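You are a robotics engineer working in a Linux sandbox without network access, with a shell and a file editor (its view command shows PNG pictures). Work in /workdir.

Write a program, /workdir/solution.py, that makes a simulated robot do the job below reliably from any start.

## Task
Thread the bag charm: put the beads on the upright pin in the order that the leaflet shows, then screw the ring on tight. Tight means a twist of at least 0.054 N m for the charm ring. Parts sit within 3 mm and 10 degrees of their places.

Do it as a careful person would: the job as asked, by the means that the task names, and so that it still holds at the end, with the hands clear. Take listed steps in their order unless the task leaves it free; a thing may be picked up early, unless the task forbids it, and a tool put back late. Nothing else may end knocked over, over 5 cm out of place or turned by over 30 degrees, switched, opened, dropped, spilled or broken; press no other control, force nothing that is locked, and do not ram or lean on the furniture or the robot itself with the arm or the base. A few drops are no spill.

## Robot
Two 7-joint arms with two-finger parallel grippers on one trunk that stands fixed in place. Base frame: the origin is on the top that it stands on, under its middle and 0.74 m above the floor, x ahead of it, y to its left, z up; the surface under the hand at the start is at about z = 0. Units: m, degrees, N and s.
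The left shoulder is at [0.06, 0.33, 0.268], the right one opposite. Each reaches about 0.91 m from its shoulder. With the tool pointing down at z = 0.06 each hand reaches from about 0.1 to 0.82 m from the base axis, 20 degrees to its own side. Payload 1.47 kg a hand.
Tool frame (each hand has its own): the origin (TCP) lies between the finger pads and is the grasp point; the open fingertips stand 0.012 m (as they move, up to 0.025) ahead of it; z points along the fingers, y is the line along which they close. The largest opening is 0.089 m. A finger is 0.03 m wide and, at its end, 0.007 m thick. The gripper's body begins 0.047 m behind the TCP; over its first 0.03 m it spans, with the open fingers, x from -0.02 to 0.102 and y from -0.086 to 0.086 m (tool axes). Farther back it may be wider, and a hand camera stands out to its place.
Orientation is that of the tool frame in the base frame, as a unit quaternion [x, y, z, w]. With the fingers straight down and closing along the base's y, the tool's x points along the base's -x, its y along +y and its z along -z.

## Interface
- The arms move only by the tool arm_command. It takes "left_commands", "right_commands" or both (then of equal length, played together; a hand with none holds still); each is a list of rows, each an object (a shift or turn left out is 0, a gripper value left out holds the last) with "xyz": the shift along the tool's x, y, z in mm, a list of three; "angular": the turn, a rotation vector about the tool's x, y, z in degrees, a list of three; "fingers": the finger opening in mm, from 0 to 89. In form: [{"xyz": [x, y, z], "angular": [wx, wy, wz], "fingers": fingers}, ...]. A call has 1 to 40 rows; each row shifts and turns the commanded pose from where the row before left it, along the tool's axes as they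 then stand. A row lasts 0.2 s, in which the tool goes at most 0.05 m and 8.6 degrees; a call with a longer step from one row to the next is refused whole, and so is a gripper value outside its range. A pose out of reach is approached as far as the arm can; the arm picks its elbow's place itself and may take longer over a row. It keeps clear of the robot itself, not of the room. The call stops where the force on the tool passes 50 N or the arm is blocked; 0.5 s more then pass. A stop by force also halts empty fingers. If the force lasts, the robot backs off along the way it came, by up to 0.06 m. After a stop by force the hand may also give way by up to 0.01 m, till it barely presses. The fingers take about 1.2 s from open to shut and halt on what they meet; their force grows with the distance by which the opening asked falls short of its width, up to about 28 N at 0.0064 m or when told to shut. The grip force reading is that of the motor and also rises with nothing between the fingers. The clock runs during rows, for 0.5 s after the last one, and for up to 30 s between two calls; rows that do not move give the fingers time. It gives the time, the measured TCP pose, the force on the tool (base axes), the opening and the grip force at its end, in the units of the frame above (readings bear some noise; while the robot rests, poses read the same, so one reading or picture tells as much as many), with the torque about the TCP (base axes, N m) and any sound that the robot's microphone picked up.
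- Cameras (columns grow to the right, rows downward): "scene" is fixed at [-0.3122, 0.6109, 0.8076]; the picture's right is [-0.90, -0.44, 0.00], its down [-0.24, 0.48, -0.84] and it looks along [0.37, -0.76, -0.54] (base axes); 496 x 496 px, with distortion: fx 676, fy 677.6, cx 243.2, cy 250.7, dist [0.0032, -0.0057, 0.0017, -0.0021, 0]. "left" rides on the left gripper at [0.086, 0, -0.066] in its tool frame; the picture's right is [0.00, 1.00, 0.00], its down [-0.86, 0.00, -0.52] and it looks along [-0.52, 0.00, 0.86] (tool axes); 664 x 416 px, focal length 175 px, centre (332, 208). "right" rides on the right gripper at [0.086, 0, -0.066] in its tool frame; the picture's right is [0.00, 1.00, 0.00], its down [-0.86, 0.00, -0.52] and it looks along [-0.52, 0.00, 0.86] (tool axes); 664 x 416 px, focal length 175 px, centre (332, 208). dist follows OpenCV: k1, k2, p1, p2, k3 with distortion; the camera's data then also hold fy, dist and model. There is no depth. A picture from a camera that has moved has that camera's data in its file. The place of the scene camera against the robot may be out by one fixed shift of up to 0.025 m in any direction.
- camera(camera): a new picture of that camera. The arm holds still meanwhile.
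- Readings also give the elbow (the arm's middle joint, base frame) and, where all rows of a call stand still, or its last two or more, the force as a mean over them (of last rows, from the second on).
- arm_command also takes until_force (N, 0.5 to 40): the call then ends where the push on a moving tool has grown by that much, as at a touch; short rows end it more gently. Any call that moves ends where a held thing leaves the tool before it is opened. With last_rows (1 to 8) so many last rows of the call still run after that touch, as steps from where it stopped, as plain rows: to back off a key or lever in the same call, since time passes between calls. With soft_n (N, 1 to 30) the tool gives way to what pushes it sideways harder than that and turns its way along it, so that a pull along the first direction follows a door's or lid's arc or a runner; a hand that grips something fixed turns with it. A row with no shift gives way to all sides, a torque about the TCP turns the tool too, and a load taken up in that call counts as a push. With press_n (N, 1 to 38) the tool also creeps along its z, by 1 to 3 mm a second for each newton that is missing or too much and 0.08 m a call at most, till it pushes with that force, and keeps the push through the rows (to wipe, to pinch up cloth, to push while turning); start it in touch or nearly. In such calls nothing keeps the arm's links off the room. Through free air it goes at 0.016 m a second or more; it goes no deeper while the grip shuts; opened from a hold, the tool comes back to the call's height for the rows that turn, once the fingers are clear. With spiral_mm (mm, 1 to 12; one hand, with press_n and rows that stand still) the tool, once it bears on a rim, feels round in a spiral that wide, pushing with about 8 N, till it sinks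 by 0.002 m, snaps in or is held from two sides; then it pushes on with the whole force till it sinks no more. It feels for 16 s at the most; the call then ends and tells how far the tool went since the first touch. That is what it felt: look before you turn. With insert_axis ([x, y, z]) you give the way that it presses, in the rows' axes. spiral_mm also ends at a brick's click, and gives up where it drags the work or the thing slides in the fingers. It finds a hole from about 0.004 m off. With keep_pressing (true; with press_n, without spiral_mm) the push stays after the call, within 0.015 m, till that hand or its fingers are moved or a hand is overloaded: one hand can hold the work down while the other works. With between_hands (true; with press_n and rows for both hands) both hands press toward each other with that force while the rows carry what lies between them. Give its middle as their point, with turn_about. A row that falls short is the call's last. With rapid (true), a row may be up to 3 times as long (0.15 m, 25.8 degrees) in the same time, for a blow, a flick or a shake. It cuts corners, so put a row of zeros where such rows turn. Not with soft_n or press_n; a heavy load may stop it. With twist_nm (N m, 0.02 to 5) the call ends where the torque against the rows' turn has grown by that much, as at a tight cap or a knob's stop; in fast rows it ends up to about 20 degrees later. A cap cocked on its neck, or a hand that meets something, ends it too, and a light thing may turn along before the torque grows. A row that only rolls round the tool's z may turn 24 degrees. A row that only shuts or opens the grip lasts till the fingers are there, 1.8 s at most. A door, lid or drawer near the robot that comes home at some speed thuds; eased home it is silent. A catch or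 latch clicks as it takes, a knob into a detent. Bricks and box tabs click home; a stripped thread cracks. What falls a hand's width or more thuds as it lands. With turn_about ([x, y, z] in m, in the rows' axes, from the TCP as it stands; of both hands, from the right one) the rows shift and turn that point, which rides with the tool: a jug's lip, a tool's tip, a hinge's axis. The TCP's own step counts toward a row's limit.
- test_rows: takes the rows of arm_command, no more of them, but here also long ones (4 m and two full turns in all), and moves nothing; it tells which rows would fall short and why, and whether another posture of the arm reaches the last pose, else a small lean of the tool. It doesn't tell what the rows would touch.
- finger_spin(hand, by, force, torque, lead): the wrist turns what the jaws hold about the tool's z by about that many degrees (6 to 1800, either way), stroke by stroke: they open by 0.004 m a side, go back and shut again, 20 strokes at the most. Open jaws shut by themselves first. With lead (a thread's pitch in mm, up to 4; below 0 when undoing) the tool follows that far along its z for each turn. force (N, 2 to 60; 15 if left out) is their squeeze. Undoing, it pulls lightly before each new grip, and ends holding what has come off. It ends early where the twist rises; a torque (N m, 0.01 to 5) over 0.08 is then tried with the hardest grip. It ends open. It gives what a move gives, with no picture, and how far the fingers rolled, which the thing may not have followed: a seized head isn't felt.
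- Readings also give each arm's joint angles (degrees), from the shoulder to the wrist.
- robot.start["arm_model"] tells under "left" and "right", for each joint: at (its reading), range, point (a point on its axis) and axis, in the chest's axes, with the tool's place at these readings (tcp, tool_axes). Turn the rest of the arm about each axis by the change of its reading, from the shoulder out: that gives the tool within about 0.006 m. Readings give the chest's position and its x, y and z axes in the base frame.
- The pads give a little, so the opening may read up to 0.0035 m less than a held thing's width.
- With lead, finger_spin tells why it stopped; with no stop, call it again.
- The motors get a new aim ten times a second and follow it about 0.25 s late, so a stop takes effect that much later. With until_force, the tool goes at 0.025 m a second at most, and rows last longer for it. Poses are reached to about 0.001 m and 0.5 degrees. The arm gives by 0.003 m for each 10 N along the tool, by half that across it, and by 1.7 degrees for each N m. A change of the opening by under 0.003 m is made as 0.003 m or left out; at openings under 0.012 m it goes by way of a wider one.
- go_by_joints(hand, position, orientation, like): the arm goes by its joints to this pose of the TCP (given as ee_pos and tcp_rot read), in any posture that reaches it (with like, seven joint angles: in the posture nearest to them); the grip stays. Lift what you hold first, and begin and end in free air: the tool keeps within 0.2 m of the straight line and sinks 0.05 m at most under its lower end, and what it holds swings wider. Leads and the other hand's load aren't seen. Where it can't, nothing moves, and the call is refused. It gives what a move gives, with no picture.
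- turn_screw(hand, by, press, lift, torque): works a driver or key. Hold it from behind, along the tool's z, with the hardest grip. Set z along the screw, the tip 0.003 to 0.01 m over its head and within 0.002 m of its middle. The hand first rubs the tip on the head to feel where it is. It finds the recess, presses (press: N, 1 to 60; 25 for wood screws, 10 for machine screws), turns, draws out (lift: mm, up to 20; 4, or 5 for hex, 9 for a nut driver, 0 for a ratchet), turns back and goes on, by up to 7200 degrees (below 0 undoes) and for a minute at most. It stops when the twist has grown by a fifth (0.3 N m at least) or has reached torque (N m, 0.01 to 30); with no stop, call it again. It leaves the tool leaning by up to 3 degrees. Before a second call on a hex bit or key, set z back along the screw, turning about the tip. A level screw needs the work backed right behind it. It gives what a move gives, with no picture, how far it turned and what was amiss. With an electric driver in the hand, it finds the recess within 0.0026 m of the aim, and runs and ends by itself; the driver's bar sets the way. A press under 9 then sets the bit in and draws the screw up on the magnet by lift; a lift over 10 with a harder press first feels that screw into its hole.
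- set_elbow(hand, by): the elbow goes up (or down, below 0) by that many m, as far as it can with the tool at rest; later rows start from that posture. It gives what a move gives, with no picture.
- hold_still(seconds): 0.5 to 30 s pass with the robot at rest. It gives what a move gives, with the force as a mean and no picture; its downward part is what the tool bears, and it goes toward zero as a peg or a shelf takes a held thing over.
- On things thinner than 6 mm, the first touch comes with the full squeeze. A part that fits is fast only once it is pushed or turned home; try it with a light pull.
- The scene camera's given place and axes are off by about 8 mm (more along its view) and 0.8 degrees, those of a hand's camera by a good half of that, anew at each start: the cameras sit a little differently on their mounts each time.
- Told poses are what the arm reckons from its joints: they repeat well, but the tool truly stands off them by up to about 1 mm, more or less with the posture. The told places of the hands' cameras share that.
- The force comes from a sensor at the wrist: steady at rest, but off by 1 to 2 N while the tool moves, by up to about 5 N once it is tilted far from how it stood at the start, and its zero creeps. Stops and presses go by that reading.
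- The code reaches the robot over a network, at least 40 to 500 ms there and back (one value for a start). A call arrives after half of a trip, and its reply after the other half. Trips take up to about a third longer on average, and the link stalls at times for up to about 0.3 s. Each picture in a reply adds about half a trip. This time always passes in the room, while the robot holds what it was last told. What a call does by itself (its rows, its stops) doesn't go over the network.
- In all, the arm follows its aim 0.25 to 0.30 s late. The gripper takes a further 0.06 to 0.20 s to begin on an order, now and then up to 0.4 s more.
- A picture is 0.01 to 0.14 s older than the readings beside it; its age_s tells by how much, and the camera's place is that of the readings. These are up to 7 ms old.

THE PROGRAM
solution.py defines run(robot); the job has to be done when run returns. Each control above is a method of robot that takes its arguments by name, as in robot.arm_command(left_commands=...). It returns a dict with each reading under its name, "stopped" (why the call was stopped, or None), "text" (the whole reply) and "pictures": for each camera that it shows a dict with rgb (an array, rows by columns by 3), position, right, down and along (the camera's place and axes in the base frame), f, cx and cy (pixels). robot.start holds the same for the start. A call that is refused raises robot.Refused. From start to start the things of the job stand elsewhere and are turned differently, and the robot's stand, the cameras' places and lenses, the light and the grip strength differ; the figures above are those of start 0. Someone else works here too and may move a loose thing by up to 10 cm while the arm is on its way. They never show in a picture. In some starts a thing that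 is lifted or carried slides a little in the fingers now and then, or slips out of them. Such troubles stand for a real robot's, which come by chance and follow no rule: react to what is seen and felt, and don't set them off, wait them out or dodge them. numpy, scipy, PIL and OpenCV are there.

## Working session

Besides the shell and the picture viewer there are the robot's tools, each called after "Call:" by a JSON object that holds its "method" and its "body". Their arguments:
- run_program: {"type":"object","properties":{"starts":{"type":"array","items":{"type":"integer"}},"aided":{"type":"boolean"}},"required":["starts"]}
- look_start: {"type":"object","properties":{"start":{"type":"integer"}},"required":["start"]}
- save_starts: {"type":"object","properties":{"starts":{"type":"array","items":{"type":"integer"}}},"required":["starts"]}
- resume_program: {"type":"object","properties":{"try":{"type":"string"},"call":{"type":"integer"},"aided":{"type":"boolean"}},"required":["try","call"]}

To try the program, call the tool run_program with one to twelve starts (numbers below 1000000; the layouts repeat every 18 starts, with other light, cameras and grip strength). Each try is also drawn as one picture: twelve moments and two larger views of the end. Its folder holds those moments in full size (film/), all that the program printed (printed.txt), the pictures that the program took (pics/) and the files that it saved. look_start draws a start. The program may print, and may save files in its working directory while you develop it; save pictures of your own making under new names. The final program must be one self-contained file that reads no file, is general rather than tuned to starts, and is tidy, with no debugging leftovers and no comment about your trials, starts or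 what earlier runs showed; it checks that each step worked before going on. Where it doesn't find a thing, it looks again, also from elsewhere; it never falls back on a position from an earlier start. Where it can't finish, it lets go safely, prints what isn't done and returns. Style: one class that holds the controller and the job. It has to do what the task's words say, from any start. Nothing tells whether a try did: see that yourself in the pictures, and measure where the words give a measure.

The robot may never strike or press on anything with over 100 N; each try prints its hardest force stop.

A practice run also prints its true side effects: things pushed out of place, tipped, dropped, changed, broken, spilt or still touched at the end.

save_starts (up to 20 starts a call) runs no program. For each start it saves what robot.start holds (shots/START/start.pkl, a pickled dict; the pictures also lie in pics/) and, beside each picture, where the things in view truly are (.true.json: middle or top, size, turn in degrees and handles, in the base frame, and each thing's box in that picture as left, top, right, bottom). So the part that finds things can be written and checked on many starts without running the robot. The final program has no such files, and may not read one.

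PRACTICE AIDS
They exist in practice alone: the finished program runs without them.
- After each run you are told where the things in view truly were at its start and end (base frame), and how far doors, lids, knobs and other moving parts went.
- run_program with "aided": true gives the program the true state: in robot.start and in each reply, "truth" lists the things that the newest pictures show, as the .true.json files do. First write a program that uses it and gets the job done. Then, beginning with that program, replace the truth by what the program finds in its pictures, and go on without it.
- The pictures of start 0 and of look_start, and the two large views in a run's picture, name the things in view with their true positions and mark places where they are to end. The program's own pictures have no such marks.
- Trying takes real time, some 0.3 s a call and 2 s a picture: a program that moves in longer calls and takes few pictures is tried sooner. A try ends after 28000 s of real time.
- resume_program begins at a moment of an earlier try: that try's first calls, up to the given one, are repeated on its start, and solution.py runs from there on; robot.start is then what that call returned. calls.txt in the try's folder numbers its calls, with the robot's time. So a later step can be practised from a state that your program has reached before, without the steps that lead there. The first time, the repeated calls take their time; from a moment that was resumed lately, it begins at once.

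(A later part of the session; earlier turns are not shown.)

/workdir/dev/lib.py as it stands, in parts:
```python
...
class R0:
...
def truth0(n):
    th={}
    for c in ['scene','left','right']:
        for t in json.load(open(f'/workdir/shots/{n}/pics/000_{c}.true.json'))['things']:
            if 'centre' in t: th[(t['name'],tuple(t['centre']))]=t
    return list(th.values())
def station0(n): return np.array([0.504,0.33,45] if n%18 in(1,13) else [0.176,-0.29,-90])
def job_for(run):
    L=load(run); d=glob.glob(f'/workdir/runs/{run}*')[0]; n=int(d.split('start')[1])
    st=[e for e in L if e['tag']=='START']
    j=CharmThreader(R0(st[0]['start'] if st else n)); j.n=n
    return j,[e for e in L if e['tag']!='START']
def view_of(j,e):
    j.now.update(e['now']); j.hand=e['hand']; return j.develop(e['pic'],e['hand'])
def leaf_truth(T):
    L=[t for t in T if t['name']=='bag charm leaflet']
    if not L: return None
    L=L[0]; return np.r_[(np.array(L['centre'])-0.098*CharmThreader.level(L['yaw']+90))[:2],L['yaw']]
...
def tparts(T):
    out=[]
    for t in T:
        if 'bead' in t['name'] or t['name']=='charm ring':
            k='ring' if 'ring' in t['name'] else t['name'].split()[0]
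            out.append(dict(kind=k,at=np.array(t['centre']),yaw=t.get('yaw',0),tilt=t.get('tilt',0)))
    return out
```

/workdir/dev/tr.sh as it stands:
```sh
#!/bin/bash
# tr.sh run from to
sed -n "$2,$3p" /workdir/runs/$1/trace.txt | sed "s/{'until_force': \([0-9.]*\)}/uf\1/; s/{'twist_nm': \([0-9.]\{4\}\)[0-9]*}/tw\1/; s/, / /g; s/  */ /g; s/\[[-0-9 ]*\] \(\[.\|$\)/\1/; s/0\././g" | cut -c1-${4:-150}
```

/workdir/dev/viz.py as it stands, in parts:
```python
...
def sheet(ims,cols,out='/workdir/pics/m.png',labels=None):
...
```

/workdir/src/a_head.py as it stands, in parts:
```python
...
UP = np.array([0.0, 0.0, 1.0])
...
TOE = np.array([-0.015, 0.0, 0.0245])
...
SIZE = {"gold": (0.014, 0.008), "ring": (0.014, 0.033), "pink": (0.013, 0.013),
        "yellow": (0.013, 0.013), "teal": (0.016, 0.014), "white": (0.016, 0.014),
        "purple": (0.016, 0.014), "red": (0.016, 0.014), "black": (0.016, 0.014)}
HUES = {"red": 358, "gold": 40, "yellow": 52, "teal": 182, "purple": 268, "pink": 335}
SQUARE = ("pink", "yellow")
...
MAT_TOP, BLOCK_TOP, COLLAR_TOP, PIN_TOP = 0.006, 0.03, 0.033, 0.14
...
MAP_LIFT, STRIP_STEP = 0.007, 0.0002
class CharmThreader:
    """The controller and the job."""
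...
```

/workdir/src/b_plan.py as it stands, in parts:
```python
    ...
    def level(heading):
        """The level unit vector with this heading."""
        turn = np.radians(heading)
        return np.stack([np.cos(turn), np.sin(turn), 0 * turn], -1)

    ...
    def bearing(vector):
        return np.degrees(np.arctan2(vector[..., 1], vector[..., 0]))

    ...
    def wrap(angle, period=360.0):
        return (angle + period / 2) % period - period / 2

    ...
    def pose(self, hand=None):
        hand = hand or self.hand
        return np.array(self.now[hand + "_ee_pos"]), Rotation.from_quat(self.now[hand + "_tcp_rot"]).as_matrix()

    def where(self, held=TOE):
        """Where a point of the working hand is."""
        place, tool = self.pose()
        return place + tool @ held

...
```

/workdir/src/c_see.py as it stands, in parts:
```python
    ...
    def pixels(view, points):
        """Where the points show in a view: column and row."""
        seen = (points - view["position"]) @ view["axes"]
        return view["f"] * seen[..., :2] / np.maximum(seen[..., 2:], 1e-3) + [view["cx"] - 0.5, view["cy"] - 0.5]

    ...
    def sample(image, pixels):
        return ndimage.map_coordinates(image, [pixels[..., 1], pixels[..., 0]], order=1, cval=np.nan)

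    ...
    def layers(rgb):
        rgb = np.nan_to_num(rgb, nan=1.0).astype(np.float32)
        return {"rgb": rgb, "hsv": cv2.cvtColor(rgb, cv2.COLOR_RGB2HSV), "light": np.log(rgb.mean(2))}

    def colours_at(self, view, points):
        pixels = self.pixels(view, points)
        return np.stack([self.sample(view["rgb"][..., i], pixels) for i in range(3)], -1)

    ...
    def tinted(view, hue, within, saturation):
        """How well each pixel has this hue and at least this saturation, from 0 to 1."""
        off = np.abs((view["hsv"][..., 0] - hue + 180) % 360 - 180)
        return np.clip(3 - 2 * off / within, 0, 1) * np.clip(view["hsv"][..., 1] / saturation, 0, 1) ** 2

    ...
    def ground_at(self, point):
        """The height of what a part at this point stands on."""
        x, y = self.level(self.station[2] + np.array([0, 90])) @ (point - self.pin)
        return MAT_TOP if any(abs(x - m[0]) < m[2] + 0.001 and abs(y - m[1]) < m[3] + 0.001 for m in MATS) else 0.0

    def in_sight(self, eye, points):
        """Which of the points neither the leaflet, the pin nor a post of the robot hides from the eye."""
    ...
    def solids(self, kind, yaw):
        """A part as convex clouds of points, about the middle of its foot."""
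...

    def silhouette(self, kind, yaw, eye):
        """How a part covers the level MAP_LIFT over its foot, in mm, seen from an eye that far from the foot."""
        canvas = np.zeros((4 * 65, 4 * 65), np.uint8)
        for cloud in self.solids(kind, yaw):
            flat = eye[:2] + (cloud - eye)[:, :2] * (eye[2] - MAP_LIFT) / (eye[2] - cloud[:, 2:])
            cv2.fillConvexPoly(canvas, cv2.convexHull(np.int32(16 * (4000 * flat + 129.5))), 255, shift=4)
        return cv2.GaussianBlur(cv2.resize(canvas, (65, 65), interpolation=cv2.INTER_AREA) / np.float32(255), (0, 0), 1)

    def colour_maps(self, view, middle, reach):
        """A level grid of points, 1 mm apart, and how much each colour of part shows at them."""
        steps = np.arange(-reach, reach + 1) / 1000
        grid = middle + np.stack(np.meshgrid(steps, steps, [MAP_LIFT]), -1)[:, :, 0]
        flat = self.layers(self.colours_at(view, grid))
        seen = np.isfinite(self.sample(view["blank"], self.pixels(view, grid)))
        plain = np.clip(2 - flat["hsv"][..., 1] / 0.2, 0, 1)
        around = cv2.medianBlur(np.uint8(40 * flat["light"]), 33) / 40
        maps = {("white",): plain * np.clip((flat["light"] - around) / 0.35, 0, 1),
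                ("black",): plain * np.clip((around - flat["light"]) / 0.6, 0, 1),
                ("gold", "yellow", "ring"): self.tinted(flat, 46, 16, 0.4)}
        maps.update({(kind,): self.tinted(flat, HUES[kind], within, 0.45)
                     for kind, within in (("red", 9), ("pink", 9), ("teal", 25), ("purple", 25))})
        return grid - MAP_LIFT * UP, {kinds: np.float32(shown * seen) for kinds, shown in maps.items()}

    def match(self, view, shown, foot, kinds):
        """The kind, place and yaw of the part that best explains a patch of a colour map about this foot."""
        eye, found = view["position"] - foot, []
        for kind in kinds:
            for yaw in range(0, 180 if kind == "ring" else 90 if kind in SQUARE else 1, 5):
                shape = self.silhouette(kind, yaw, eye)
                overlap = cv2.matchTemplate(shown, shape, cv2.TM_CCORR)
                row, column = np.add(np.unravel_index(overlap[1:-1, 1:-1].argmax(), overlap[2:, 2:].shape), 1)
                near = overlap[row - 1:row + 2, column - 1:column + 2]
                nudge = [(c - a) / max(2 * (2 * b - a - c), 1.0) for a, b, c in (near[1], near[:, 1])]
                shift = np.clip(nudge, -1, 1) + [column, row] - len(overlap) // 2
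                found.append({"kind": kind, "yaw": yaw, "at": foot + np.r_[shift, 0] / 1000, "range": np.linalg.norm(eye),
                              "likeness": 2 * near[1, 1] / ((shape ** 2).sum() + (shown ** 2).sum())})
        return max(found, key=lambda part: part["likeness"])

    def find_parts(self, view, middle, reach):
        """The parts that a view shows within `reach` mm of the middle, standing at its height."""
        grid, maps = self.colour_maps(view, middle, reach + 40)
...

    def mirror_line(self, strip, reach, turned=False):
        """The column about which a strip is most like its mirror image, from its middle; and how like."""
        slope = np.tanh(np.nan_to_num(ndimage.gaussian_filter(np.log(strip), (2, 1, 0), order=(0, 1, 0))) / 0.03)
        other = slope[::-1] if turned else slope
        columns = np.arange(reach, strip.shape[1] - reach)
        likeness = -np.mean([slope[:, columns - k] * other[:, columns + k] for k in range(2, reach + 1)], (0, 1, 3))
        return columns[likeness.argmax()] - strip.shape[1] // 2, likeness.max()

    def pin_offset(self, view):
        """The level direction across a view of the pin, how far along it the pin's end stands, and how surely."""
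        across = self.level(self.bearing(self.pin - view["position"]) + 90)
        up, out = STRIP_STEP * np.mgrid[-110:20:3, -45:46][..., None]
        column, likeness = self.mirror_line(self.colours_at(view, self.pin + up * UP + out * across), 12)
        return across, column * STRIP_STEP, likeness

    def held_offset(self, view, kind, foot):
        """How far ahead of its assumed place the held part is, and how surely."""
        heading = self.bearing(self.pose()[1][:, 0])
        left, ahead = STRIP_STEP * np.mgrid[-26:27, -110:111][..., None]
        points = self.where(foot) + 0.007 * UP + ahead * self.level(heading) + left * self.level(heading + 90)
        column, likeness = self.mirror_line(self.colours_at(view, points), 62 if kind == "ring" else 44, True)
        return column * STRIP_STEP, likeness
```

```bash
cd /workdir && sed -i 's#s/0\\././g#s/\\([[ -]\\)0\\./\\1./g#' dev/tr.sh; dev/tr.sh 017_start0 86 112 260; echo; dev/tr.sh 017_start3 156 187 130; echo;  dev/tr.sh 017_start3 267 285 130
```

```text
 arm r n11 uf4 t105 [.1262 -.4061 .0355] F [.9 .2 -1.2] Tz .07 w .0795 
 arm r n14 uf3 t108 [.1267 -.4063 .0279] F [1.2 -.2 -.6] Tz .08 w .0795 ["stopped in row 10 (right hand): the force on the tool changed by as much as was asked; the commanded pose now lies on the row's line as far along as the tool got"]
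 arm r n1 t109 [.1263 -.4059 .0361] F [.8 .0 -1.2] Tz .04 w .0795 
 arm r n1 0 t111 [.1274 -.4071 .0364] F [3.0 -1.2 1.2] Tz .03 w .0 
 arm r n1 80.0 t113 [.1258 -.4063 .0355] F [.6 .0 -1.3] Tz .02 w .0795 
 arm r n3 t114 [.1263 -.4061 .0407] F [.9 .2 -1.2] Tz .06 w .0795 
 arm r n8 t117 [.1538 -.4387 .0837] F [.9 .2 -1.2] Tz .07 w .0795 
 arm r n7 t119 [.1539 -.4382 .2178] F [1.1 .1 -1.3] Tz .08 w .0795 
== teal
 plans left []
 plans right [(2.2 [9 -45 -55 144 -13 108 -146] 2)]
 go_ r n0 t120 [.1474 -.4407 .2178] F [.9 .1 -1.1] Tz .07 w .0795 
GO right {'heading': 123.406 'opening': .074 'ahead': .006 'cost': 1.684} 1.2s
 arm r n1 74.0 t121 [.1474 -.4407 .2178] F [1.1 .0 -1.2] Tz .08 w .0735 
 arm r n7 t124 [.1469 -.4418 .0779] F [1.1 .1 -1.3] Tz .08 w .0735 
 LOOK 7 look_closely teal
 T teal round bead [.114 -.387 .013] -94.0 0
 arm r n8 t126 [.1474 -.4412 .2181] F [1.2 .2 -1.4] Tz .1 w .0735 
== teal
 plans left []
 plans right []
GO right None .0s
== teal
 plans left []
 plans right []
GO right None .0s
 LOOK 8 run end

 arm r n1 26.0 t180 [.1901 -.1572 .0773] F [-.1 -.1 .2] Tz -.01 w .026 
 arm r n3 t181 [.1702 -.1508 .0577] F [-.1 -.2 .0] Tz -.02 w .026 
 arm r n11 uf4 t184 [.1505 -.1441 .0343] F [.0 .1 .5] Tz .0 w .026 
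 arm r n14 uf3 t185 [.1507 -.1441 .0343] F [.2 .1 .4] Tz .0 w .026 ["stopped in row 3 (right hand): the force on the tool changed 
 arm r n1 t186 [.1504 -.1441 .0352] F [.2 -.1 .0] Tz -.01 w .026 
 arm r n1 0 t187 [.1504 -.1441 .0362] F [.1 .0 .0] Tz -.01 w .0151 
 arm r n3 t188 [.1505 -.144 .041] F [.0 .0 .1] Tz -.02 w .0151 
 arm r n8 t191 [.191 -.1574 .0837] F [-.1 .1 .1] Tz .0 w .0151 
 arm r n7 t193 [.19 -.1577 .2181] F [.0 .1 .0] Tz .0 w .0151 
 plans right [(0.58 [25 -32 -41 145 -2 102 -153] 2)]
 go_ r n0 t195 [.2091 -.3487 .2182] F [-.1 .1 .2] Tz -.01 w .0151 
GO right {'heading': 510.281 'cost': .0} 3.7s
 arm r n5 t197 [.2091 -.349 .1374] F [-.1 -.1 .2] Tz -.03 w .0151 
 LOOK 14 sight white
 arm r n4 t199 [.2438 -.2899 .1387] F [-.2 .1 .1] Tz -.01 w .0151 
 LOOK 15 sight white
SIGHT [-2.5479 1.1915 . ] [-1.7026 -.0006 -1.6915] [ .2402 -.288 .109 ]
 T white round bead [.237 -.287 .115] -98.0 0
 T white round bead [.146 -.39 .013] -98.0 0
 T charm pin [.176 -.29 .073] -90.0 0
 arm r n3 t201 [.2435 -.2902 .1872] F [.2 .1 .3] Tz .02 w .0151 
 arm r n4 t202 [.1778 -.2911 .1849] F [.2 -.2 .1] Tz -.01 w .0151 
 arm r n8 t204 [.178 -.2919 .1752] F [-.2 .2 .0] Tz .01 w .0151 
 arm r n15 uf3 t206 [.1786 -.2921 .17] F [-.2 .1 .8] Tz -.01 w .0151 ["stopped in row 7 (right hand): the force on the tool change
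 arm r n1 t207 [.1777 -.2918 .1746] F [-.1 .0 .2] Tz -.01 w .0151 
 arm r n4 t208 [.1772 -.2908 .1753] F [-.1 .1 -.1] Tz -.01 w .0151 
 arm r n15 uf3 t212 [.177 -.2908 .16] F [-.3 .0 .3] Tz -.02 w .0151 
 arm r n18 uf3 t214 [.1763 -.2902 .1279] F [-2.9 .6 -.5] Tz -.02 w .0151 ["stopped in row 10 (right hand): the force on the tool c
 arm r n10 uf3 t217 [.1759 -.2906 .1181] F [-2.8 .2 1.3] Tz -.01 w .0151 
 arm r n1 26.0 t218 [.1774 -.2909 .1181] F [.0 .2 .4] Tz .02 w .0263 
 arm r n3 t220 [.1776 -.2909 .1284] F [-.3 .1 .2] Tz -.02 w .0263 ['heard: thud thud']
 arm r n5 t221 [.1774 -.2907 .2177] F [-.2 .0 .0] Tz -.01 w .0263 

 plans left [(2.53 [56 53 21 54 29 74 -94] 2)]
 plans right [(1.89 [66 -49 -51 147 -25 116 -162] 2)]
 go_ r n0 t314 [.1908 -.3711 .2181] F [.0 .2 .1] Tz .01 w .0263 
GO right {'heading': 202.947 'opening': .026 'ahead': .0 'cost': .573} 1.8s
 arm r n1 26.0 t315 [.1908 -.3711 .218] F [.1 .2 .0] Tz .01 w .0263 
 arm r n8 t317 [.1917 -.3719 .0784] F [-.2 .2 .2] Tz .03 w .0263 
 LOOK 22 look_closely white
 T white round bead [-.265 .009 -.732] 51.0 137
 T white round bead [.146 -.39 .013] -98.0 0
 arm r n1 26.0 t318 [.1917 -.3717 .0787] F [-.1 .3 .1] Tz .03 w .0263 
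 arm r n3 t320 [.1714 -.3787 .0561] F [.0 .4 -.3] Tz .02 w .0263 
 arm r n10 uf4 t322 [.1587 -.3854 .0411] F [-.1 .3 .0] Tz .03 w .026 ["right hand out of reach approached as far as the arm can: r
 arm r n14 uf3 t324 [.1588 -.3855 .0344] F [.0 .0 .3] Tz .02 w .0263 ["stopped in row 10 (right hand): the force on the tool chang
 arm r n1 t325 [.1588 -.3856 .0358] F [-.2 .2 .0] Tz .02 w .0263 
 arm r n1 0 t326 [.1588 -.3855 .0373] F [-1.3 -2.1 4.2] Tz .02 w .0 
 arm r n1 26.0 t328 [.1587 -.3852 .0373] F [.1 .2 .1] Tz .0 w .026 
 arm r n3 t329 [.1584 -.3854 .0406] F [-.2 .2 .0] Tz .02 w .026 
 arm r n8 t332 [.1978 -.3677 .0835] F [-.2 .2 -.3] Tz .02 w .026 
 arm r n7 t334 [.1973 -.3691 .2179] F [-.3 .1 -.1] Tz .02 w .026 
```

```bash
cd /workdir && sed -i 's/l\[:170\]/l[:400]/' dev/spy.py; grep -h "out of reach" runs/017*/trace.txt | cut -c60-400; cat > /tmp/a.py <<'E'
import sys; sys.path.insert(0,'/workdir/dev')
from lib import *
j=CharmThreader(R0(0)); print(j.arm['right']['range'].T)
for n in range(18):
    P=tparts(truth0(n)); d=sorted((round(1000*np.hypot(*(p['at'][:2]-[0.078,-0.33]))),p['kind']) for p in P)
    nn=min(np.linalg.norm((p['at']-q['at'])[:2]) for p in P for q in P if p is not q)
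    print(n,len(P),d[:3],round(nn*1000))
E
python /tmp/a.py; grep -n "SIGHT" -A3 runs/017_start1/trace.txt | tail -12; grep -n "ring_yaw" runs/017_start1/trace.txt; tail -16 runs/017_start1/trace.txt | cut -c1-125
```

```text
1] F [-0.1, 0.3, 0.0] Tz 0.03 w 0.026 [  77  -40  -87  163  -48   85 -160] ["right hand out of reach, approached as far as the arm can: row 8 (row 8: the arm would meet the robot's body; short by 0.003 m and 0.0 degrees)"]
[[-175. -116. -175.   -3. -175.  -95. -175.]
 [ 175.  118.  175.  181.  175.  178.  175.]]
0 9 [(76, 'teal'), (110, 'white'), (123, 'gold')] 39
1 11 [(631, 'white'), (634, 'gold'), (683, 'purple')] 35
2 9 [(79, 'teal'), (107, 'gold'), (108, 'white')] 38
3 9 [(82, 'teal'), (91, 'white'), (106, 'gold')] 33
4 9 [(91, 'teal'), (101, 'white'), (128, 'gold')] 38
5 9 [(78, 'teal'), (108, 'white'), (122, 'gold')] 35
6 9 [(95, 'teal'), (98, 'white'), (131, 'gold')] 37
7 9 [(82, 'teal'), (97, 'white'), (109, 'gold')] 38
8 9 [(78, 'teal'), (108, 'white'), (115, 'gold')] 34
9 9 [(85, 'teal'), (98, 'white'), (108, 'gold')] 35
10 9 [(85, 'teal'), (107, 'white'), (119, 'gold')] 36
11 9 [(75, 'teal'), (89, 'white'), (107, 'gold')] 35
12 9 [(79, 'teal'), (90, 'white'), (121, 'gold')] 34
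13 11 [(629, 'gold'), (650, 'white'), (660, 'purple')] 35
14 8 [(74, 'teal'), (99, 'white'), (124, 'ring')] 34
15 9 [(79, 'teal'), (89, 'white'), (110, 'gold')] 32
16 6 [(75, 'teal'), (95, 'white'), (124, 'ring')] 32
17 9 [(86, 'white'), (91, 'teal'), (126, 'gold')] 38
294-   T charm pin [0.504, 0.33, 0.073] 45.0 0
295-  arm l n3  t371 [0.5257, 0.2668, 0.1878] F [-0.9, -0.3, 0.7] Tz -0.1 w 0.0155 [ 27   9  -1 120 -48  70 126] 
--
333:SIGHT [2.318  0.2848 0.    ] [ 0.9936 -0.0048  0.9863] [0.5265 0.2759 0.1081]
334-   T gold flat bead [0.505, 0.33, 0.037] 68.0 0
335-   T gold flat bead [0.526, 0.275, 0.112] 67.0 0
336-   T charm pin [0.504, 0.33, 0.073] 45.0 0
--
431:SIGHT [-3.1517 -4.1874  0.    ] [0.7047 0.0001 0.7095] [0.4748 0.3826 0.1091]
432-   T charm ring [0.475, 0.382, 0.125] 67.0 0
433-   T charm pin [0.504, 0.33, 0.073] 45.0 0
434-  arm l n3  t562 [0.4755, 0.3903, 0.1893] F [0.5, -2.5, 1.1] Tz -0.09 w 0.014 [  -6   12  -23  116   40   86 -140] 
490: LOOK 30 ring_yaw ring
  arm l n17  t907 [0.5045, 0.3312, 0.1744] F [0.3, -0.9, 0.8] Tz 0.01 w 0.0336 [  0  -1   0 128   0  53 -60] 
  arm l n1 0 t908 [0.5045, 0.3312, 0.1745] F [0.1, -1.0, 0.9] Tz 0.01 w 0.0036 [  0  -1   0 128   0  53 -60] 
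  arm l n36 {'twist_nm': 0.04} t918 [0.5054, 0.3313, 0.1745] F [0.0, -1.3, 0.8] Tz 0.02 w 0.0036 [   1   -1   -1  127    0   
  arm l n1 34.0 t920 [0.5054, 0.3313, 0.1745] F [0.3, -1.1, 0.6] Tz 0.01 w 0.034 [   1   -1   -1  127    0   54 -151] 
  arm l n17  t924 [0.5053, 0.3321, 0.1749] F [0.4, -0.9, 0.7] Tz 0.0 w 0.034 [  0  -1   0 128   0  54 -61] 
  arm l n1 0 t926 [0.5052, 0.332, 0.1749] F [0.2, -1.0, 0.9] Tz 0.01 w 0.0216 [  0  -1   0 128   0  53 -61] 
  arm l n36 {'twist_nm': 0.04} t939 [0.5062, 0.3314, 0.1743] F [0.2, -1.2, 0.8] Tz 0.03 w 0.0216 [   1   -1   -1  128    0   
  arm l n1 34.0 t940 [0.5063, 0.3312, 0.1743] F [0.2, -1.1, 0.6] Tz 0.0 w 0.0336 [   1   -1   -1  127   -1   54 -149] 
  arm l n17  t944 [0.5046, 0.3313, 0.1737] F [0.3, -1.2, 0.6] Tz 0.01 w 0.0336 [  0  -1   0 128   0  53 -60] 
  arm l n1 0 t946 [0.5045, 0.3312, 0.1736] F [0.3, -1.2, 0.6] Tz 0.01 w 0.0036 [  0  -1   0 128   0  53 -61] 
  arm l n40 {'twist_nm': 0.1188} t955 [0.5059, 0.3318, 0.1747] F [0.1, -1.0, 0.6] Tz 0.05 w 0.0036 [  0  -1  -1 127   0  54 -
  arm l n40 {'twist_nm': 0.1188} t963 [0.5061, 0.3321, 0.1747] F [0.0, -0.9, 0.7] Tz 0.15 w 0.0036 [   0   -1   -1  127    0 
  arm l n1 34.0 t964 [0.506, 0.3321, 0.1747] F [0.4, -1.0, 0.8] Tz 0.01 w 0.034 [   0   -1   -1  127    0   54 -116] 
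  arm l n5  t966 [0.5057, 0.3313, 0.2749] F [0.2, -1.1, 0.3] Tz 0.01 w 0.034 [   0   -6   -1  116    0   70 -115] 
 LOOK 31 run end
   T charm ring [0.504, 0.33, 0.15] 67.0 0
```

```bash
cd /workdir && cat > dev/strips.py <<'E'
import sys; sys.path.insert(0,'/workdir/dev')
from lib import *
ims=[]
for run in sys.argv[1:]:
    j,L=job_for(run); k=0
    for e in L:
        if not e['tag'].startswith('sight'): continue
        j.station=e['station']; j.stack_top=e['stack']; pin=j.pin*[1,1,0]
        v=view_of(j,e); side,off,q=j.pin_offset(v)
        s,z=np.meshgrid(np.arange(-0.01,0.01,0.00025),np.arange(0.152,0.11,-0.00035))
        px=j.pixels(v,pin+s[...,None]*side+z[...,None]*UP).astype(np.float32)
        im0=cv2.remap(e['pic']['rgb'],px[...,0],px[...,1],cv2.INTER_CUBIC)*1.4-20; im0[:22,int(40+off*4000)]=(0,255,0)
        tool=j.pose()[1]; h=j.bearing(tool[:,0])
        s,a=np.meshgrid(np.arange(-0.01,0.01,0.00025),np.arange(0.016,-0.016,-0.00025))
        px=j.pixels(v,j.where()+0.006*UP+s[...,None]*j.level(h-90)+a[...,None]*j.level(h)).astype(np.float32)
        im=cv2.remap(e['pic']['rgb'],px[...,0],px[...,1],cv2.INTER_CUBIC)*1.6
        off,q=j.held_offset(v,e['tag'].split()[1],TOE-0.0015*UP@tool)[:2]; im[int(np.clip(64-off*4000,0,127)),:12]=(0,255,0)
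        ims.append(np.vstack([im0,im])); k+=1
    ims+=[ims[-1]*0]*(-k%18)
sheet(ims,18)
E
python dev/strips.py 017_start1 017_start3
```

```text
(no output)
```

View /workdir/pics/m.png

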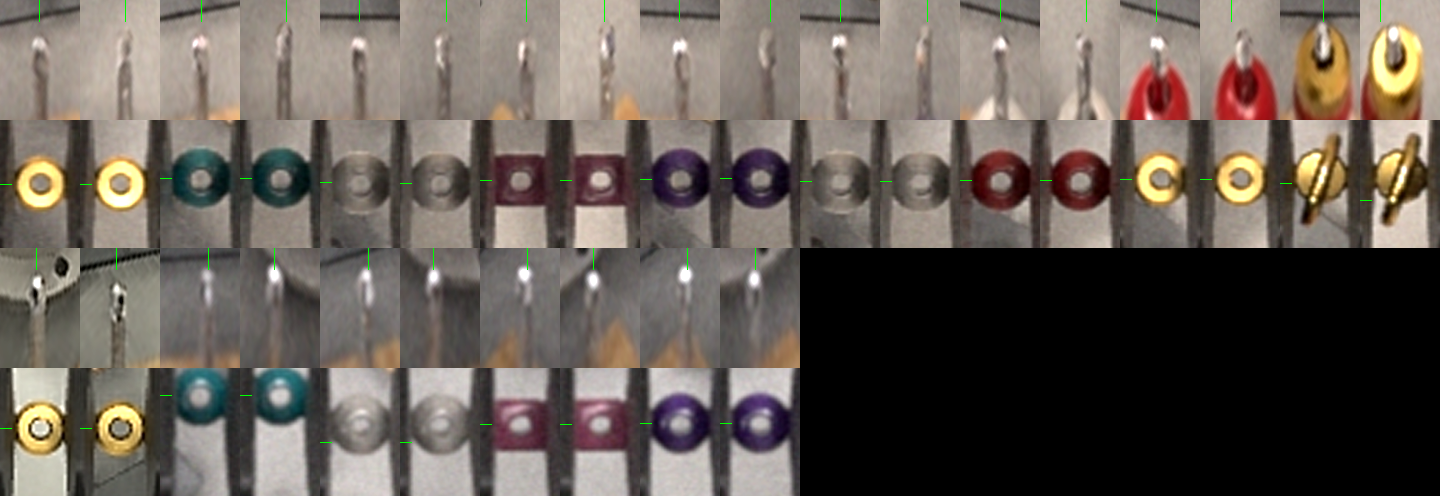

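```bash
cd /workdir && python - <<'E'
s=open('src/c_see.py').read()
a=s.index('    def mirror_line')
s=s[:a]+'''    def slopes(self, view, points):
        """The edges met along the last axis of a grid of points STRIP_STEP apart, by colour, from -1 to 1."""
        shades = np.log(self.colours_at(view, points))
        return np.tanh(np.nan_to_num(ndimage.gaussian_filter1d(shades, 1.5, axis=-2, order=1)) / 0.04)

    def pin_offset(self, view):
        """The level direction across a view of the pin, how far along it the pin's end stands, and how surely.

        The end, with a bead close under it, is the line about which the view is most like its mirror image.
        """
        across = self.level(self.bearing(self.pin - view["position"]) + 90)
        up, out = STRIP_STEP * np.mgrid[-110:20:3, -80:81][..., None]
        edges = ndimage.gaussian_filter1d(self.slopes(view, self.pin + up * UP + out * across), 2, axis=0)
        columns = np.arange(-30, 31)
        reach = 45 if self.stack_top > PIN_TOP - 0.035 else 14
        likeness = -np.sum([edges[:, 80 + columns - k] * edges[:, 80 + columns + k] for k in range(2, reach)], 0)
        likeness = likeness.mean((0, 2)) * np.exp(-(columns / 45) ** 2)
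        return across, columns[likeness.argmax()] * STRIP_STEP, likeness.max()

    def held_offset(self, view):
        """How far ahead of the toe the held part is, and how surely: the middle of the round edges there."""
        heading = self.heading()
        aheads = STRIP_STEP * np.arange(-50, 61)
        spokes = self.level(heading + np.add.outer([0, 180], np.arange(-45, 46, 6)))
        middles = self.where() + MAP_LIFT * UP + aheads[:, None] * self.level(heading)
        points = middles[:, None, None, None] + spokes[:, :, None] * STRIP_STEP * np.arange(8, 46)[:, None]
        front, back = self.slopes(view, points).mean(2).transpose(1, 0, 2, 3)
        likeness = (front * back).mean(2).sum(1)
        return aheads[likeness.argmax()], likeness.max()
'''
open('src/c_see.py','w').write(s)
s=open('dev/strips.py').read()
s=s.replace("j.held_offset(v,e['tag'].split()[1],TOE-0.0015*UP@tool)[:2]","j.held_offset(v); lab.append('%.1f %.1f'%(q0,q))").replace("side,off,q=","side,off,q0=").replace("ims=[]","ims=[];lab=[]").replace("    ims+=[ims[-1]*0]*(-k%18)","    ims+=[ims[-1]*0]*(-k%18); lab+=['']*(-k%18)").replace("sheet(ims,18)","sheet(ims,18,labels=lab)").replace("e['station']","e.get('station',station0(j.n))").replace("e['stack']","e.get('stack',0.033+k//2*0.0125)")
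open('dev/strips.py','w').write(s)
E
python dev/strips.py 015 017_start1 017_start3
```

```text
(no output)
```

View /workdir/pics/m.png

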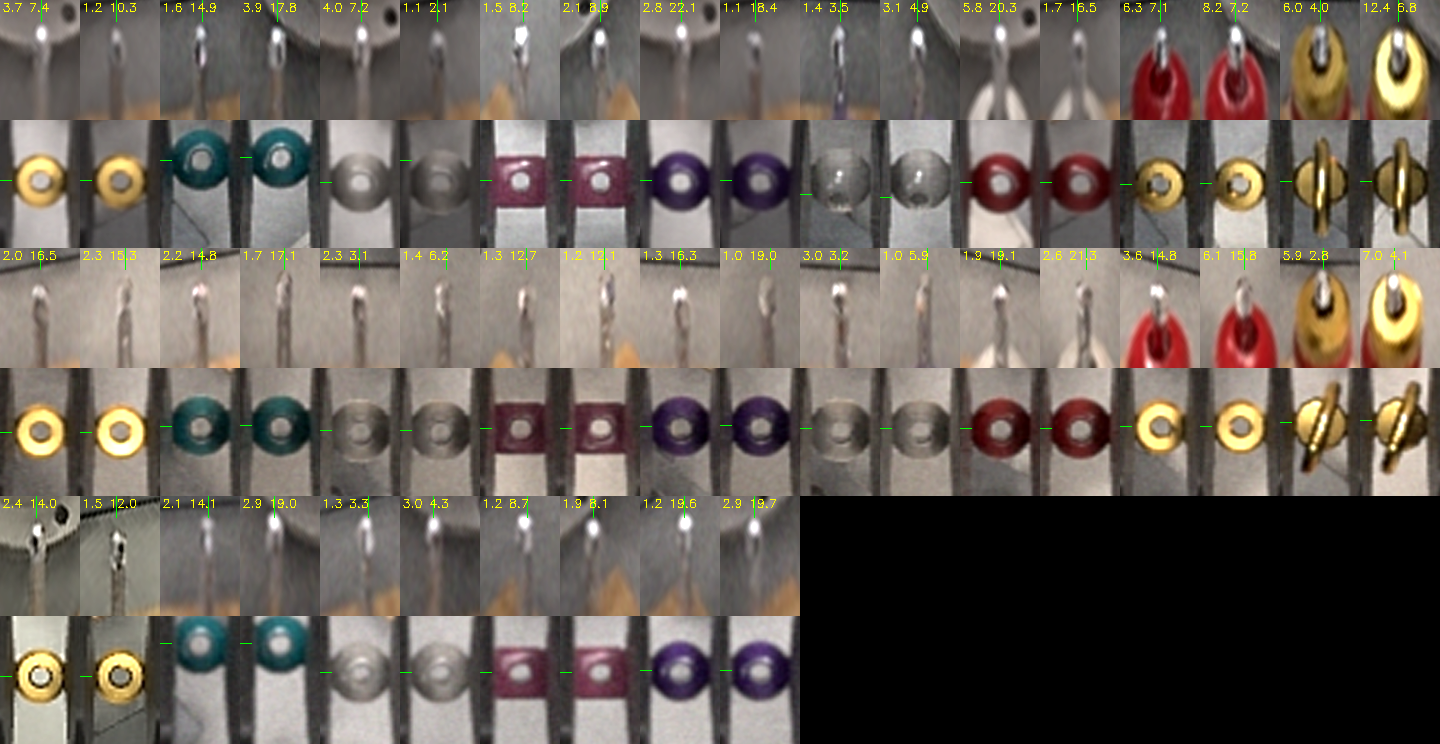

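```bash
cd /workdir && cat > /tmp/a.py <<'E'
import sys; sys.path.insert(0,'/workdir/dev')
from lib import *
from collections import defaultdict
S=defaultdict(list); I=defaultdict(list)
for run in('015','017_start0','017_start1','017_start3'):
    j,L=job_for(run); j.station=station0(j.n); j.leaflet=None
    for e in L[:60]:
        if e['tag'].split()[0] not in('look_at','look_closely','over','mat','hover'): continue
        v=view_of(j,e)
        for p in tparts(e['truth']):
            d=v['position']-p['at']
            if p['at'][2]>0.03 or p['at'][2]<0 or np.hypot(*d[:2])>0.7*d[2] or not j.in_sight(v['position'],p['at'][None])[0]: continue
            c=p['at']*[1,1,0]+0.014*UP; ring=c+0.0047*j.level(np.arange(0,360,20))
            if np.isnan(j.sample(v['blank'],j.pixels(v,ring))).any(): continue
            hsv=j.layers(np.median(j.colours_at(v,ring),0)[None,None])['hsv'][0,0]; bg=np.median(j.colours_at(v,c+0.014*j.level(np.arange(0,360,20))))
            S[p['kind']].append([(hsv[0]+90)%360-90,hsv[1],hsv[2]/bg])
            g=c+np.stack(np.meshgrid(*[np.arange(-20,20,0.66)/1000]*2,[0]),-1)[:,:,0]; I[p['kind']].append(np.nan_to_num(j.colours_at(v,g)))
for k,a in S.items(): print(k,len(a),*[np.percentile(np.array(a)[:,i],[0,10,50,90,100]).round(2) for i in range(3)])
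ims=[]
for k in('gold','yellow','ring','pink','white','black'):
    n=48 if k in('gold','yellow','ring') else 24
    ims+=[I[k][i] for i in np.linspace(0,len(I[k])-1,n).astype(int)]
sheet(ims,24)
E
python /tmp/a.py
```

```text
gold 36 [37.89 39.76 42.77 53.8  72.64] [0.06 0.24 0.4  0.48 0.51] [0.94 1.42 1.88 3.07 3.46]
white 39 [-70.69  21.43  36.16  53.02 239.08] [0.   0.01 0.03 0.06 0.08] [1.1  1.5  1.73 1.97 2.18]
pink 12 [-28.96 -28.01 -24.89 -22.79 -20.8 ] [0.22 0.32 0.35 0.4  0.4 ] [1.03 1.09 1.52 1.95 2.15]
red 20 [-11.88  -4.86  -3.5   -2.74  -1.81] [0.29 0.49 0.59 0.69 0.73] [1.03 1.13 1.31 1.42 1.58]
ring 22 [34.2  38.34 40.05 40.8  42.34] [0.19 0.37 0.52 0.58 0.59] [0.93 1.16 1.39 1.52 1.66]
black 20 [-76.02 -63.11  -6.8  248.6  266.7 ] [0.02 0.03 0.04 0.08 0.09] [0.4  0.41 0.48 0.71 0.94]
yellow 21 [46.16 46.77 47.44 49.07 49.53] [0.45 0.49 0.61 0.7  0.75] [1.33 1.56 1.9  2.28 2.37]
purple 16 [260.34 262.58 265.51 267.88 268.77] [0.29 0.36 0.44 0.53 0.53] [0.94 0.99 1.04 1.15 1.42]
teal 9 [185.28 185.91 186.49 188.42 189.15] [0.44 0.45 0.55 0.6  0.62] [0.91 0.91 1.17 1.29 1.36]
```

View /workdir/pics/m.png

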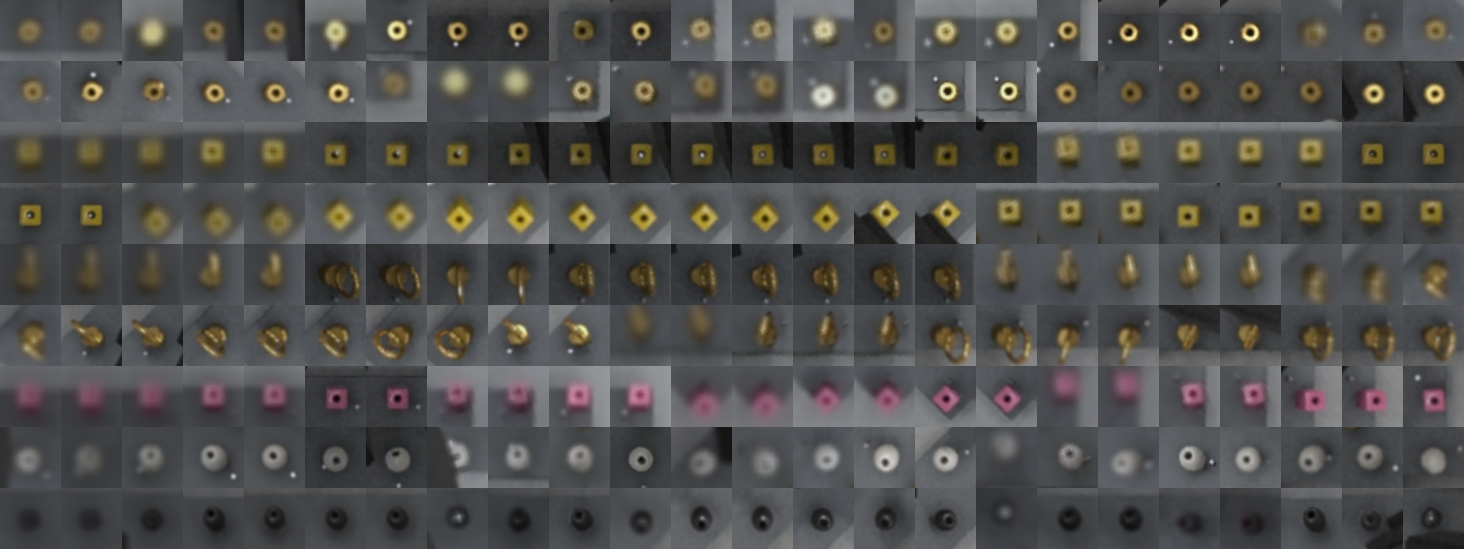

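```bash
cd /workdir && python - <<'E'
s=open('src/c_see.py').read()
a=s.index('    def silhouette'); b=s.index('    def slopes')
s=s[:a]+'''    def silhouette(self, kind, yaw, eye):
        """How a part covers the level MAP_LIFT over its foot, in mm, seen from an eye that far from the foot."""
        canvas = np.zeros((4 * 65, 4 * 65), np.uint8)
        clouds = [(cloud, 255) for cloud in self.solids(kind, yaw)]
        if kind != "ring":
            clouds.append((HOLE / 2 * self.level(np.arange(0, 360, 30)) + SIZE[kind][1] * UP, 0))
        for cloud, shade in clouds:
            flat = eye[:2] + (cloud - eye)[:, :2] * (eye[2] - MAP_LIFT) / (eye[2] - cloud[:, 2:])
            cv2.fillConvexPoly(canvas, cv2.convexHull(np.int32(16 * (4000 * flat + 129.5))), shade, shift=4)
        shape = cv2.resize(canvas, (65, 65), interpolation=cv2.INTER_AREA) / np.float32(255)
        return cv2.GaussianBlur(shape, (0, 0), 5.5 * np.linalg.norm(eye))

    def kinds_by_colour(self, rgb, around):
        """The kinds of part that may have this colour on that ground, each with a bonus to its likeness."""
        hue, saturation, value = self.layers(rgb[None, None])["hsv"][0, 0]
        if value < 0.75 * around and saturation < 0.25:
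            return {"black": 0.0}
        if saturation < 0.13:
            return {"white" if value < 2.5 * around else "gold": 0.0}
        name = min(HUES, key=lambda kind: abs(self.wrap(hue - HUES[kind])))
        if name not in ("gold", "yellow"):
            return {name: 0.0}
        yellowness = min((hue - 44.5) / 3, (saturation - 0.42) / 0.1)
        return {"gold": 0.0, "ring": 0.0, "yellow": 0.04 * np.clip(yellowness, -1, 1)}

    def match(self, view, patch, foot, kinds):
        """The kind, place and yaw of the part that best explains a patch of a level map about this foot."""
        eye, found = view["position"] - foot, []
        for kind, bonus in kinds.items():
            for yaw in range(0, 180 if kind == "ring" else 90 if kind in SQUARE else 1, 5):
                shape = self.silhouette(kind, yaw, eye)
                overlap = cv2.matchTemplate(patch, shape, cv2.TM_CCORR) / np.linalg.norm(shape) / np.linalg.norm(patch)
                row, column = np.add(np.unravel_index(overlap[1:-1, 1:-1].argmax(), overlap[2:, 2:].shape), 1)
                near = overlap[row - 1:row + 2, column - 1:column + 2]
                nudge = [(c - a) / max(2 * (2 * b - a - c), 1e-4) for a, b, c in (near[1], near[:, 1])]
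                shift = np.clip(nudge, -1, 1) + [column, row] - len(overlap) // 2
                found.append({"kind": kind, "yaw": yaw, "at": foot + np.r_[shift, 0] / 1000,
                              "range": np.linalg.norm(eye), "likeness": near[1, 1] + bonus})
        best = max(found, key=lambda part: part["likeness"])
        rival = max([part["likeness"] for part in found if part["kind"] != best["kind"]], default=0.0)
        return dict(best, lead=min(best["likeness"] - rival, 0.03))

    def find_parts(self, view, middle, reach=250):
        """The parts that a view shows within `reach` mm of the middle."""
        steps = np.arange(-reach - 40, reach + 41) / 1000
        grid = middle * [1, 1, 0] + np.stack(np.meshgrid(steps, steps, [MAT_TOP + MAP_LIFT]), -1)[:, :, 0]
        flat = self.layers(self.colours_at(view, grid))
        seen = np.isfinite(self.sample(view["blank"], self.pixels(view, grid)))
        maps = [(flat["light"], 0.08), (-flat["light"], 0.2)]
        maps += [(self.tinted(flat, hue, within, 0.12) * np.sqrt(np.ptp(flat["rgb"], axis=2) / 60), 0.25)
                 for hue, within in ((48, 22), (186, 25), (266, 25), (346, 20))]
        circle, found = self.level(np.arange(0, 360, 18))[:, :2], []
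        for shown, least in maps:
            spot = cv2.GaussianBlur(shown, (0, 0), 4) - cv2.GaussianBlur(shown, (0, 0), 8)
            peaks = (spot == ndimage.maximum_filter(spot, 15)) & (spot > least / 2) & seen
            for row, column in np.argwhere(peaks[40:-40, 40:-40]) + 40:
                inner, outer = (tuple(np.rint([row, column] + radius * circle).astype(int).T) for radius in (4.7, 12))
                inside, outside = np.percentile(shown[inner], 30), np.percentile(shown[outer], 90 if least < 0.25 else 55)
                ray = grid[row, column] - view["position"]
                if inside - outside < least or not seen[outer].all() or np.hypot(*ray[:2]) > -ray[2]:
                    continue
                foot = grid[row, column] + ray * (self.ground_at(grid[row, column]) - MAT_TOP) / ray[2] - MAP_LIFT * UP
                if self.in_sight(view["position"], grid[inner]).all():
                    patch = self.cut_out(shown[row - 40:row + 41, column - 40:column + 41], inside, outside)
                    kinds = self.kinds_by_colour(np.median(flat["rgb"][inner], 0), np.percentile(flat["rgb"][outer], 30))
                    found.append(self.match(view, patch, foot, kinds))
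        found = sorted((part for part in found if part["likeness"] > 0.85), key=lambda part: -part["likeness"])
        return [part for i, part in enumerate(found)
                if all(np.linalg.norm(part["at"] - better["at"]) > 0.013 for better in found[:i])]

    @staticmethod
    def cut_out(window, inside, outside):
        """The blob in the middle of a window, scaled from the level outside it to the level inside."""
        patch = np.clip((window - outside) / (inside - outside), 0, 1.2)
        blobs, _ = ndimage.label(cv2.GaussianBlur(patch, (0, 0), 1.5) > 0.35)
        own = blobs == np.bincount(blobs[35:46, 35:46].ravel(), minlength=2)[1:].argmax() + 1
        return np.float32(patch * ndimage.binary_dilation(ndimage.binary_fill_holes(own), iterations=3) + 1e-6)

'''+s[b:]
a=s.index('    def held_offset')
s=s[:a]+'''    def roundness(self, view, aheads):
        """How well the edges between the fingers run round each of these places ahead of the toe."""
        heading = self.heading()
        angles, radii = np.add.outer([0, 180], np.arange(-66, 67, 6)), STRIP_STEP * np.arange(8, 46)[:, None]
        between = np.abs(np.sin(np.radians(angles)))[..., None, None] * radii < 0.006
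        middles = self.where() + MAP_LIFT * UP + aheads[:, None] * self.level(heading)
        edges = self.slopes(view, middles[:, None, None, None] + self.level(heading + angles)[:, :, None] * radii)
        front, back = ((edges * between).sum(2) / between.sum(1)).transpose(1, 0, 2, 3)
        return (front * back).mean(2).sum(1)
'''
open('src/c_see.py','w').write(s)
s=open('src/a_head.py').read()
s=s.replace('''HUES = {"red": 358, "gold": 40, "yellow": 52, "teal": 182, "purple": 268, "pink": 335}''','''HOLE = 0.0055
HUES = {"red": 357, "gold": 41, "yellow": 52, "teal": 186, "purple": 266, "pink": 335}''')
open('src/a_head.py','w').write(s)
s=open('dev/strips.py').read()
s=s.replace("off,q=j.held_offset(v);","A=np.arange(-50,61)*0.0002; r=j.roundness(v,A); r=r+r0 if k%2 else r; r0=r; off,q=A[r.argmax()],r.max();")
open('dev/strips.py','w').write(s)
E
cat > dev/evalparts.py <<'E'
import sys; sys.path.insert(0,'/workdir/dev')
from lib import *
from collections import defaultdict,Counter
from multiprocessing import Pool
def one(run):
    j,L=job_for(run); j.station=station0(j.n); out=[]; bad=[]
    j.leaflet=L[-1].get('leaflet',None)
    if j.leaflet is None: j.leaflet=leaf_truth(truth0(j.n%18))
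    for i,e in enumerate(L[:66]):
        if e['tag'].split()[0] not in('look_at','look_closely','over','mat','hover') or not e['truth']: continue
        v=view_of(j,e); j.stack_top=e.get('stack',0.13); T=[p for p in tparts(e['truth']) if 0<p['at'][2]<0.03]
        P=j.find_parts(v,v['position']+0.06*j.level(j.heading())); h=j.heading()
        def cut(c,lab):
            g=c*[1,1,0]+0.013*UP+np.stack(np.meshgrid(*[np.arange(-25,25,0.5)/1000]*2,[0]),-1)[:,:,0]; bad.append((np.nan_to_num(j.colours_at(v,g))*1.2,lab))
        for p in P:
            q=min(T,key=lambda q:np.linalg.norm((q['at']-p['at'])[:2])); d=(p['at']-q['at'])*[1000,1000,0]
            if np.linalg.norm(d)>9: out.append(('FP',p['kind'],p['range'],p['likeness'])); cut(p['at'],'FP %s %.2f'%(p['kind'][:3],p['likeness'])); continue
            q['hit']=1
            if q['kind']!=p['kind']: out.append(('X',q['kind']+'>'+p['kind'],p['range'],p['lead'])); cut(p['at'],'%s>%s %.3f'%(q['kind'][:2],p['kind'][:2],p['lead'])); continue
            out.append(('ok',p['kind'],p['range'],p['likeness'],d@j.level(h),d@j.level(h+90),j.wrap(p['yaw']-q['yaw'],180 if p['kind']=='ring' else 90)*(p['kind'] in('ring','pink','yellow'))))
        for q in T:
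            d=v['position']-q['at']; ring=q['at']+0.014*j.level(np.arange(0,360,30))
            if 'hit' not in q and np.hypot(*d[:2])<0.75*d[2] and j.in_sight(v['position'],ring).all() and np.isfinite(j.sample(v['blank'],j.pixels(v,ring))).all() and np.linalg.norm(d)<0.42:
                out.append(('miss',q['kind'],np.linalg.norm(d))); cut(q['at'],'miss %s %.2f'%(q['kind'][:3],np.linalg.norm(d)))
    return out,bad
R=Pool(2).map(one,sys.argv[1:]); out=sum((r[0] for r in R),[]); bad=sum((r[1] for r in R),[])
for lo,hi in((0,0.25),(0.25,0.42),(0.42,1)):
    o=[x for x in out if lo<x[2]<=hi]; print('range',hi,dict(Counter(x[0]+' '+x[1] for x in o if x[0]!='ok')))
    if hi<1:
      for k in SIZE:
        a=np.array([x[3:] for x in o if x[0]=='ok' and x[1]==k])
        if len(a): print('  %-6s n%3d like %.2f/%.2f ahead %.1f±%.1f left %.1f±%.1f max %.1f yaw %d/%d'%(k,len(a),a[:,0].min(),np.median(a[:,0]),a[:,1].mean(),a[:,1].std(),a[:,2].mean(),a[:,2].std(),np.hypot(a[:,1],a[:,2]).max(),np.median(abs(a[:,3])),abs(a[:,3]).max()))
if bad: sheet([b[0] for b in bad[:84]],14,labels=[b[1] for b in bad])
E
time python dev/evalparts.py 015 017_start0 017_start1 017_start3
```

```text
range 0.25 {'miss black': 1, 'FP red': 1}
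  gold   n 18 like 0.93/0.95 ahead 0.9±0.6 left -0.2±0.6 max 2.2 yaw 0/0
  ring   n 16 like 0.96/0.98 ahead 1.2±0.5 left -0.0±0.6 max 2.0 yaw 2/7
  pink   n  4 like 0.95/0.95 ahead 1.3±0.6 left -0.7±0.4 max 2.1 yaw 2/4
  yellow n 11 like 0.96/0.99 ahead 1.5±0.5 left -0.2±0.5 max 2.6 yaw 0/5
  teal   n  5 like 0.95/0.96 ahead 0.8±0.6 left -0.4±0.5 max 1.9 yaw 0/0
  white  n 22 like 0.88/0.97 ahead 1.3±0.6 left -0.1±0.6 max 2.6 yaw 0/0
  purple n  9 like 0.95/0.96 ahead 1.0±0.8 left 0.2±0.7 max 2.2 yaw 0/0
  red    n  9 like 0.95/0.96 ahead 0.4±0.2 left -0.2±0.8 max 1.8 yaw 0/0
  black  n  8 like 0.85/0.89 ahead -0.9±0.9 left 1.1±1.0 max 3.1 yaw 0/0
range 0.42 {'FP red': 1, 'FP purple': 1, 'X gold>white': 2}
  gold   n  8 like 0.96/0.97 ahead 1.5±1.8 left 0.0±1.4 max 6.1 yaw 0/0
  ring   n  5 like 0.97/0.98 ahead 0.6±0.3 left -0.1±1.3 max 2.5 yaw 3/7
  pink   n  4 like 0.95/0.96 ahead 0.8±0.6 left 0.1±1.5 max 2.5 yaw 8/14
  yellow n  4 like 0.99/1.01 ahead 1.2±0.7 left -0.0±1.5 max 2.8 yaw 10/15
  teal   n  3 like 0.97/0.97 ahead 1.1±0.5 left 0.2±1.5 max 2.2 yaw 0/0
  white  n 10 like 0.92/0.96 ahead 2.4±2.0 left -0.1±1.9 max 6.7 yaw 0/0
  purple n  6 like 0.96/0.96 ahead 1.6±1.3 left 0.1±0.9 max 3.5 yaw 0/0
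  red    n  8 like 0.96/0.97 ahead 2.5±1.9 left -0.4±1.1 max 6.2 yaw 0/0
  black  n  7 like 0.88/0.93 ahead 1.3±2.2 left -0.6±1.0 max 4.7 yaw 0/0
range 1 {'X yellow>gold': 1, 'FP red': 2, 'FP gold': 2, 'FP white': 1}
real	0m24.089s
user	0m37.196s
sys	0m0.585s
```

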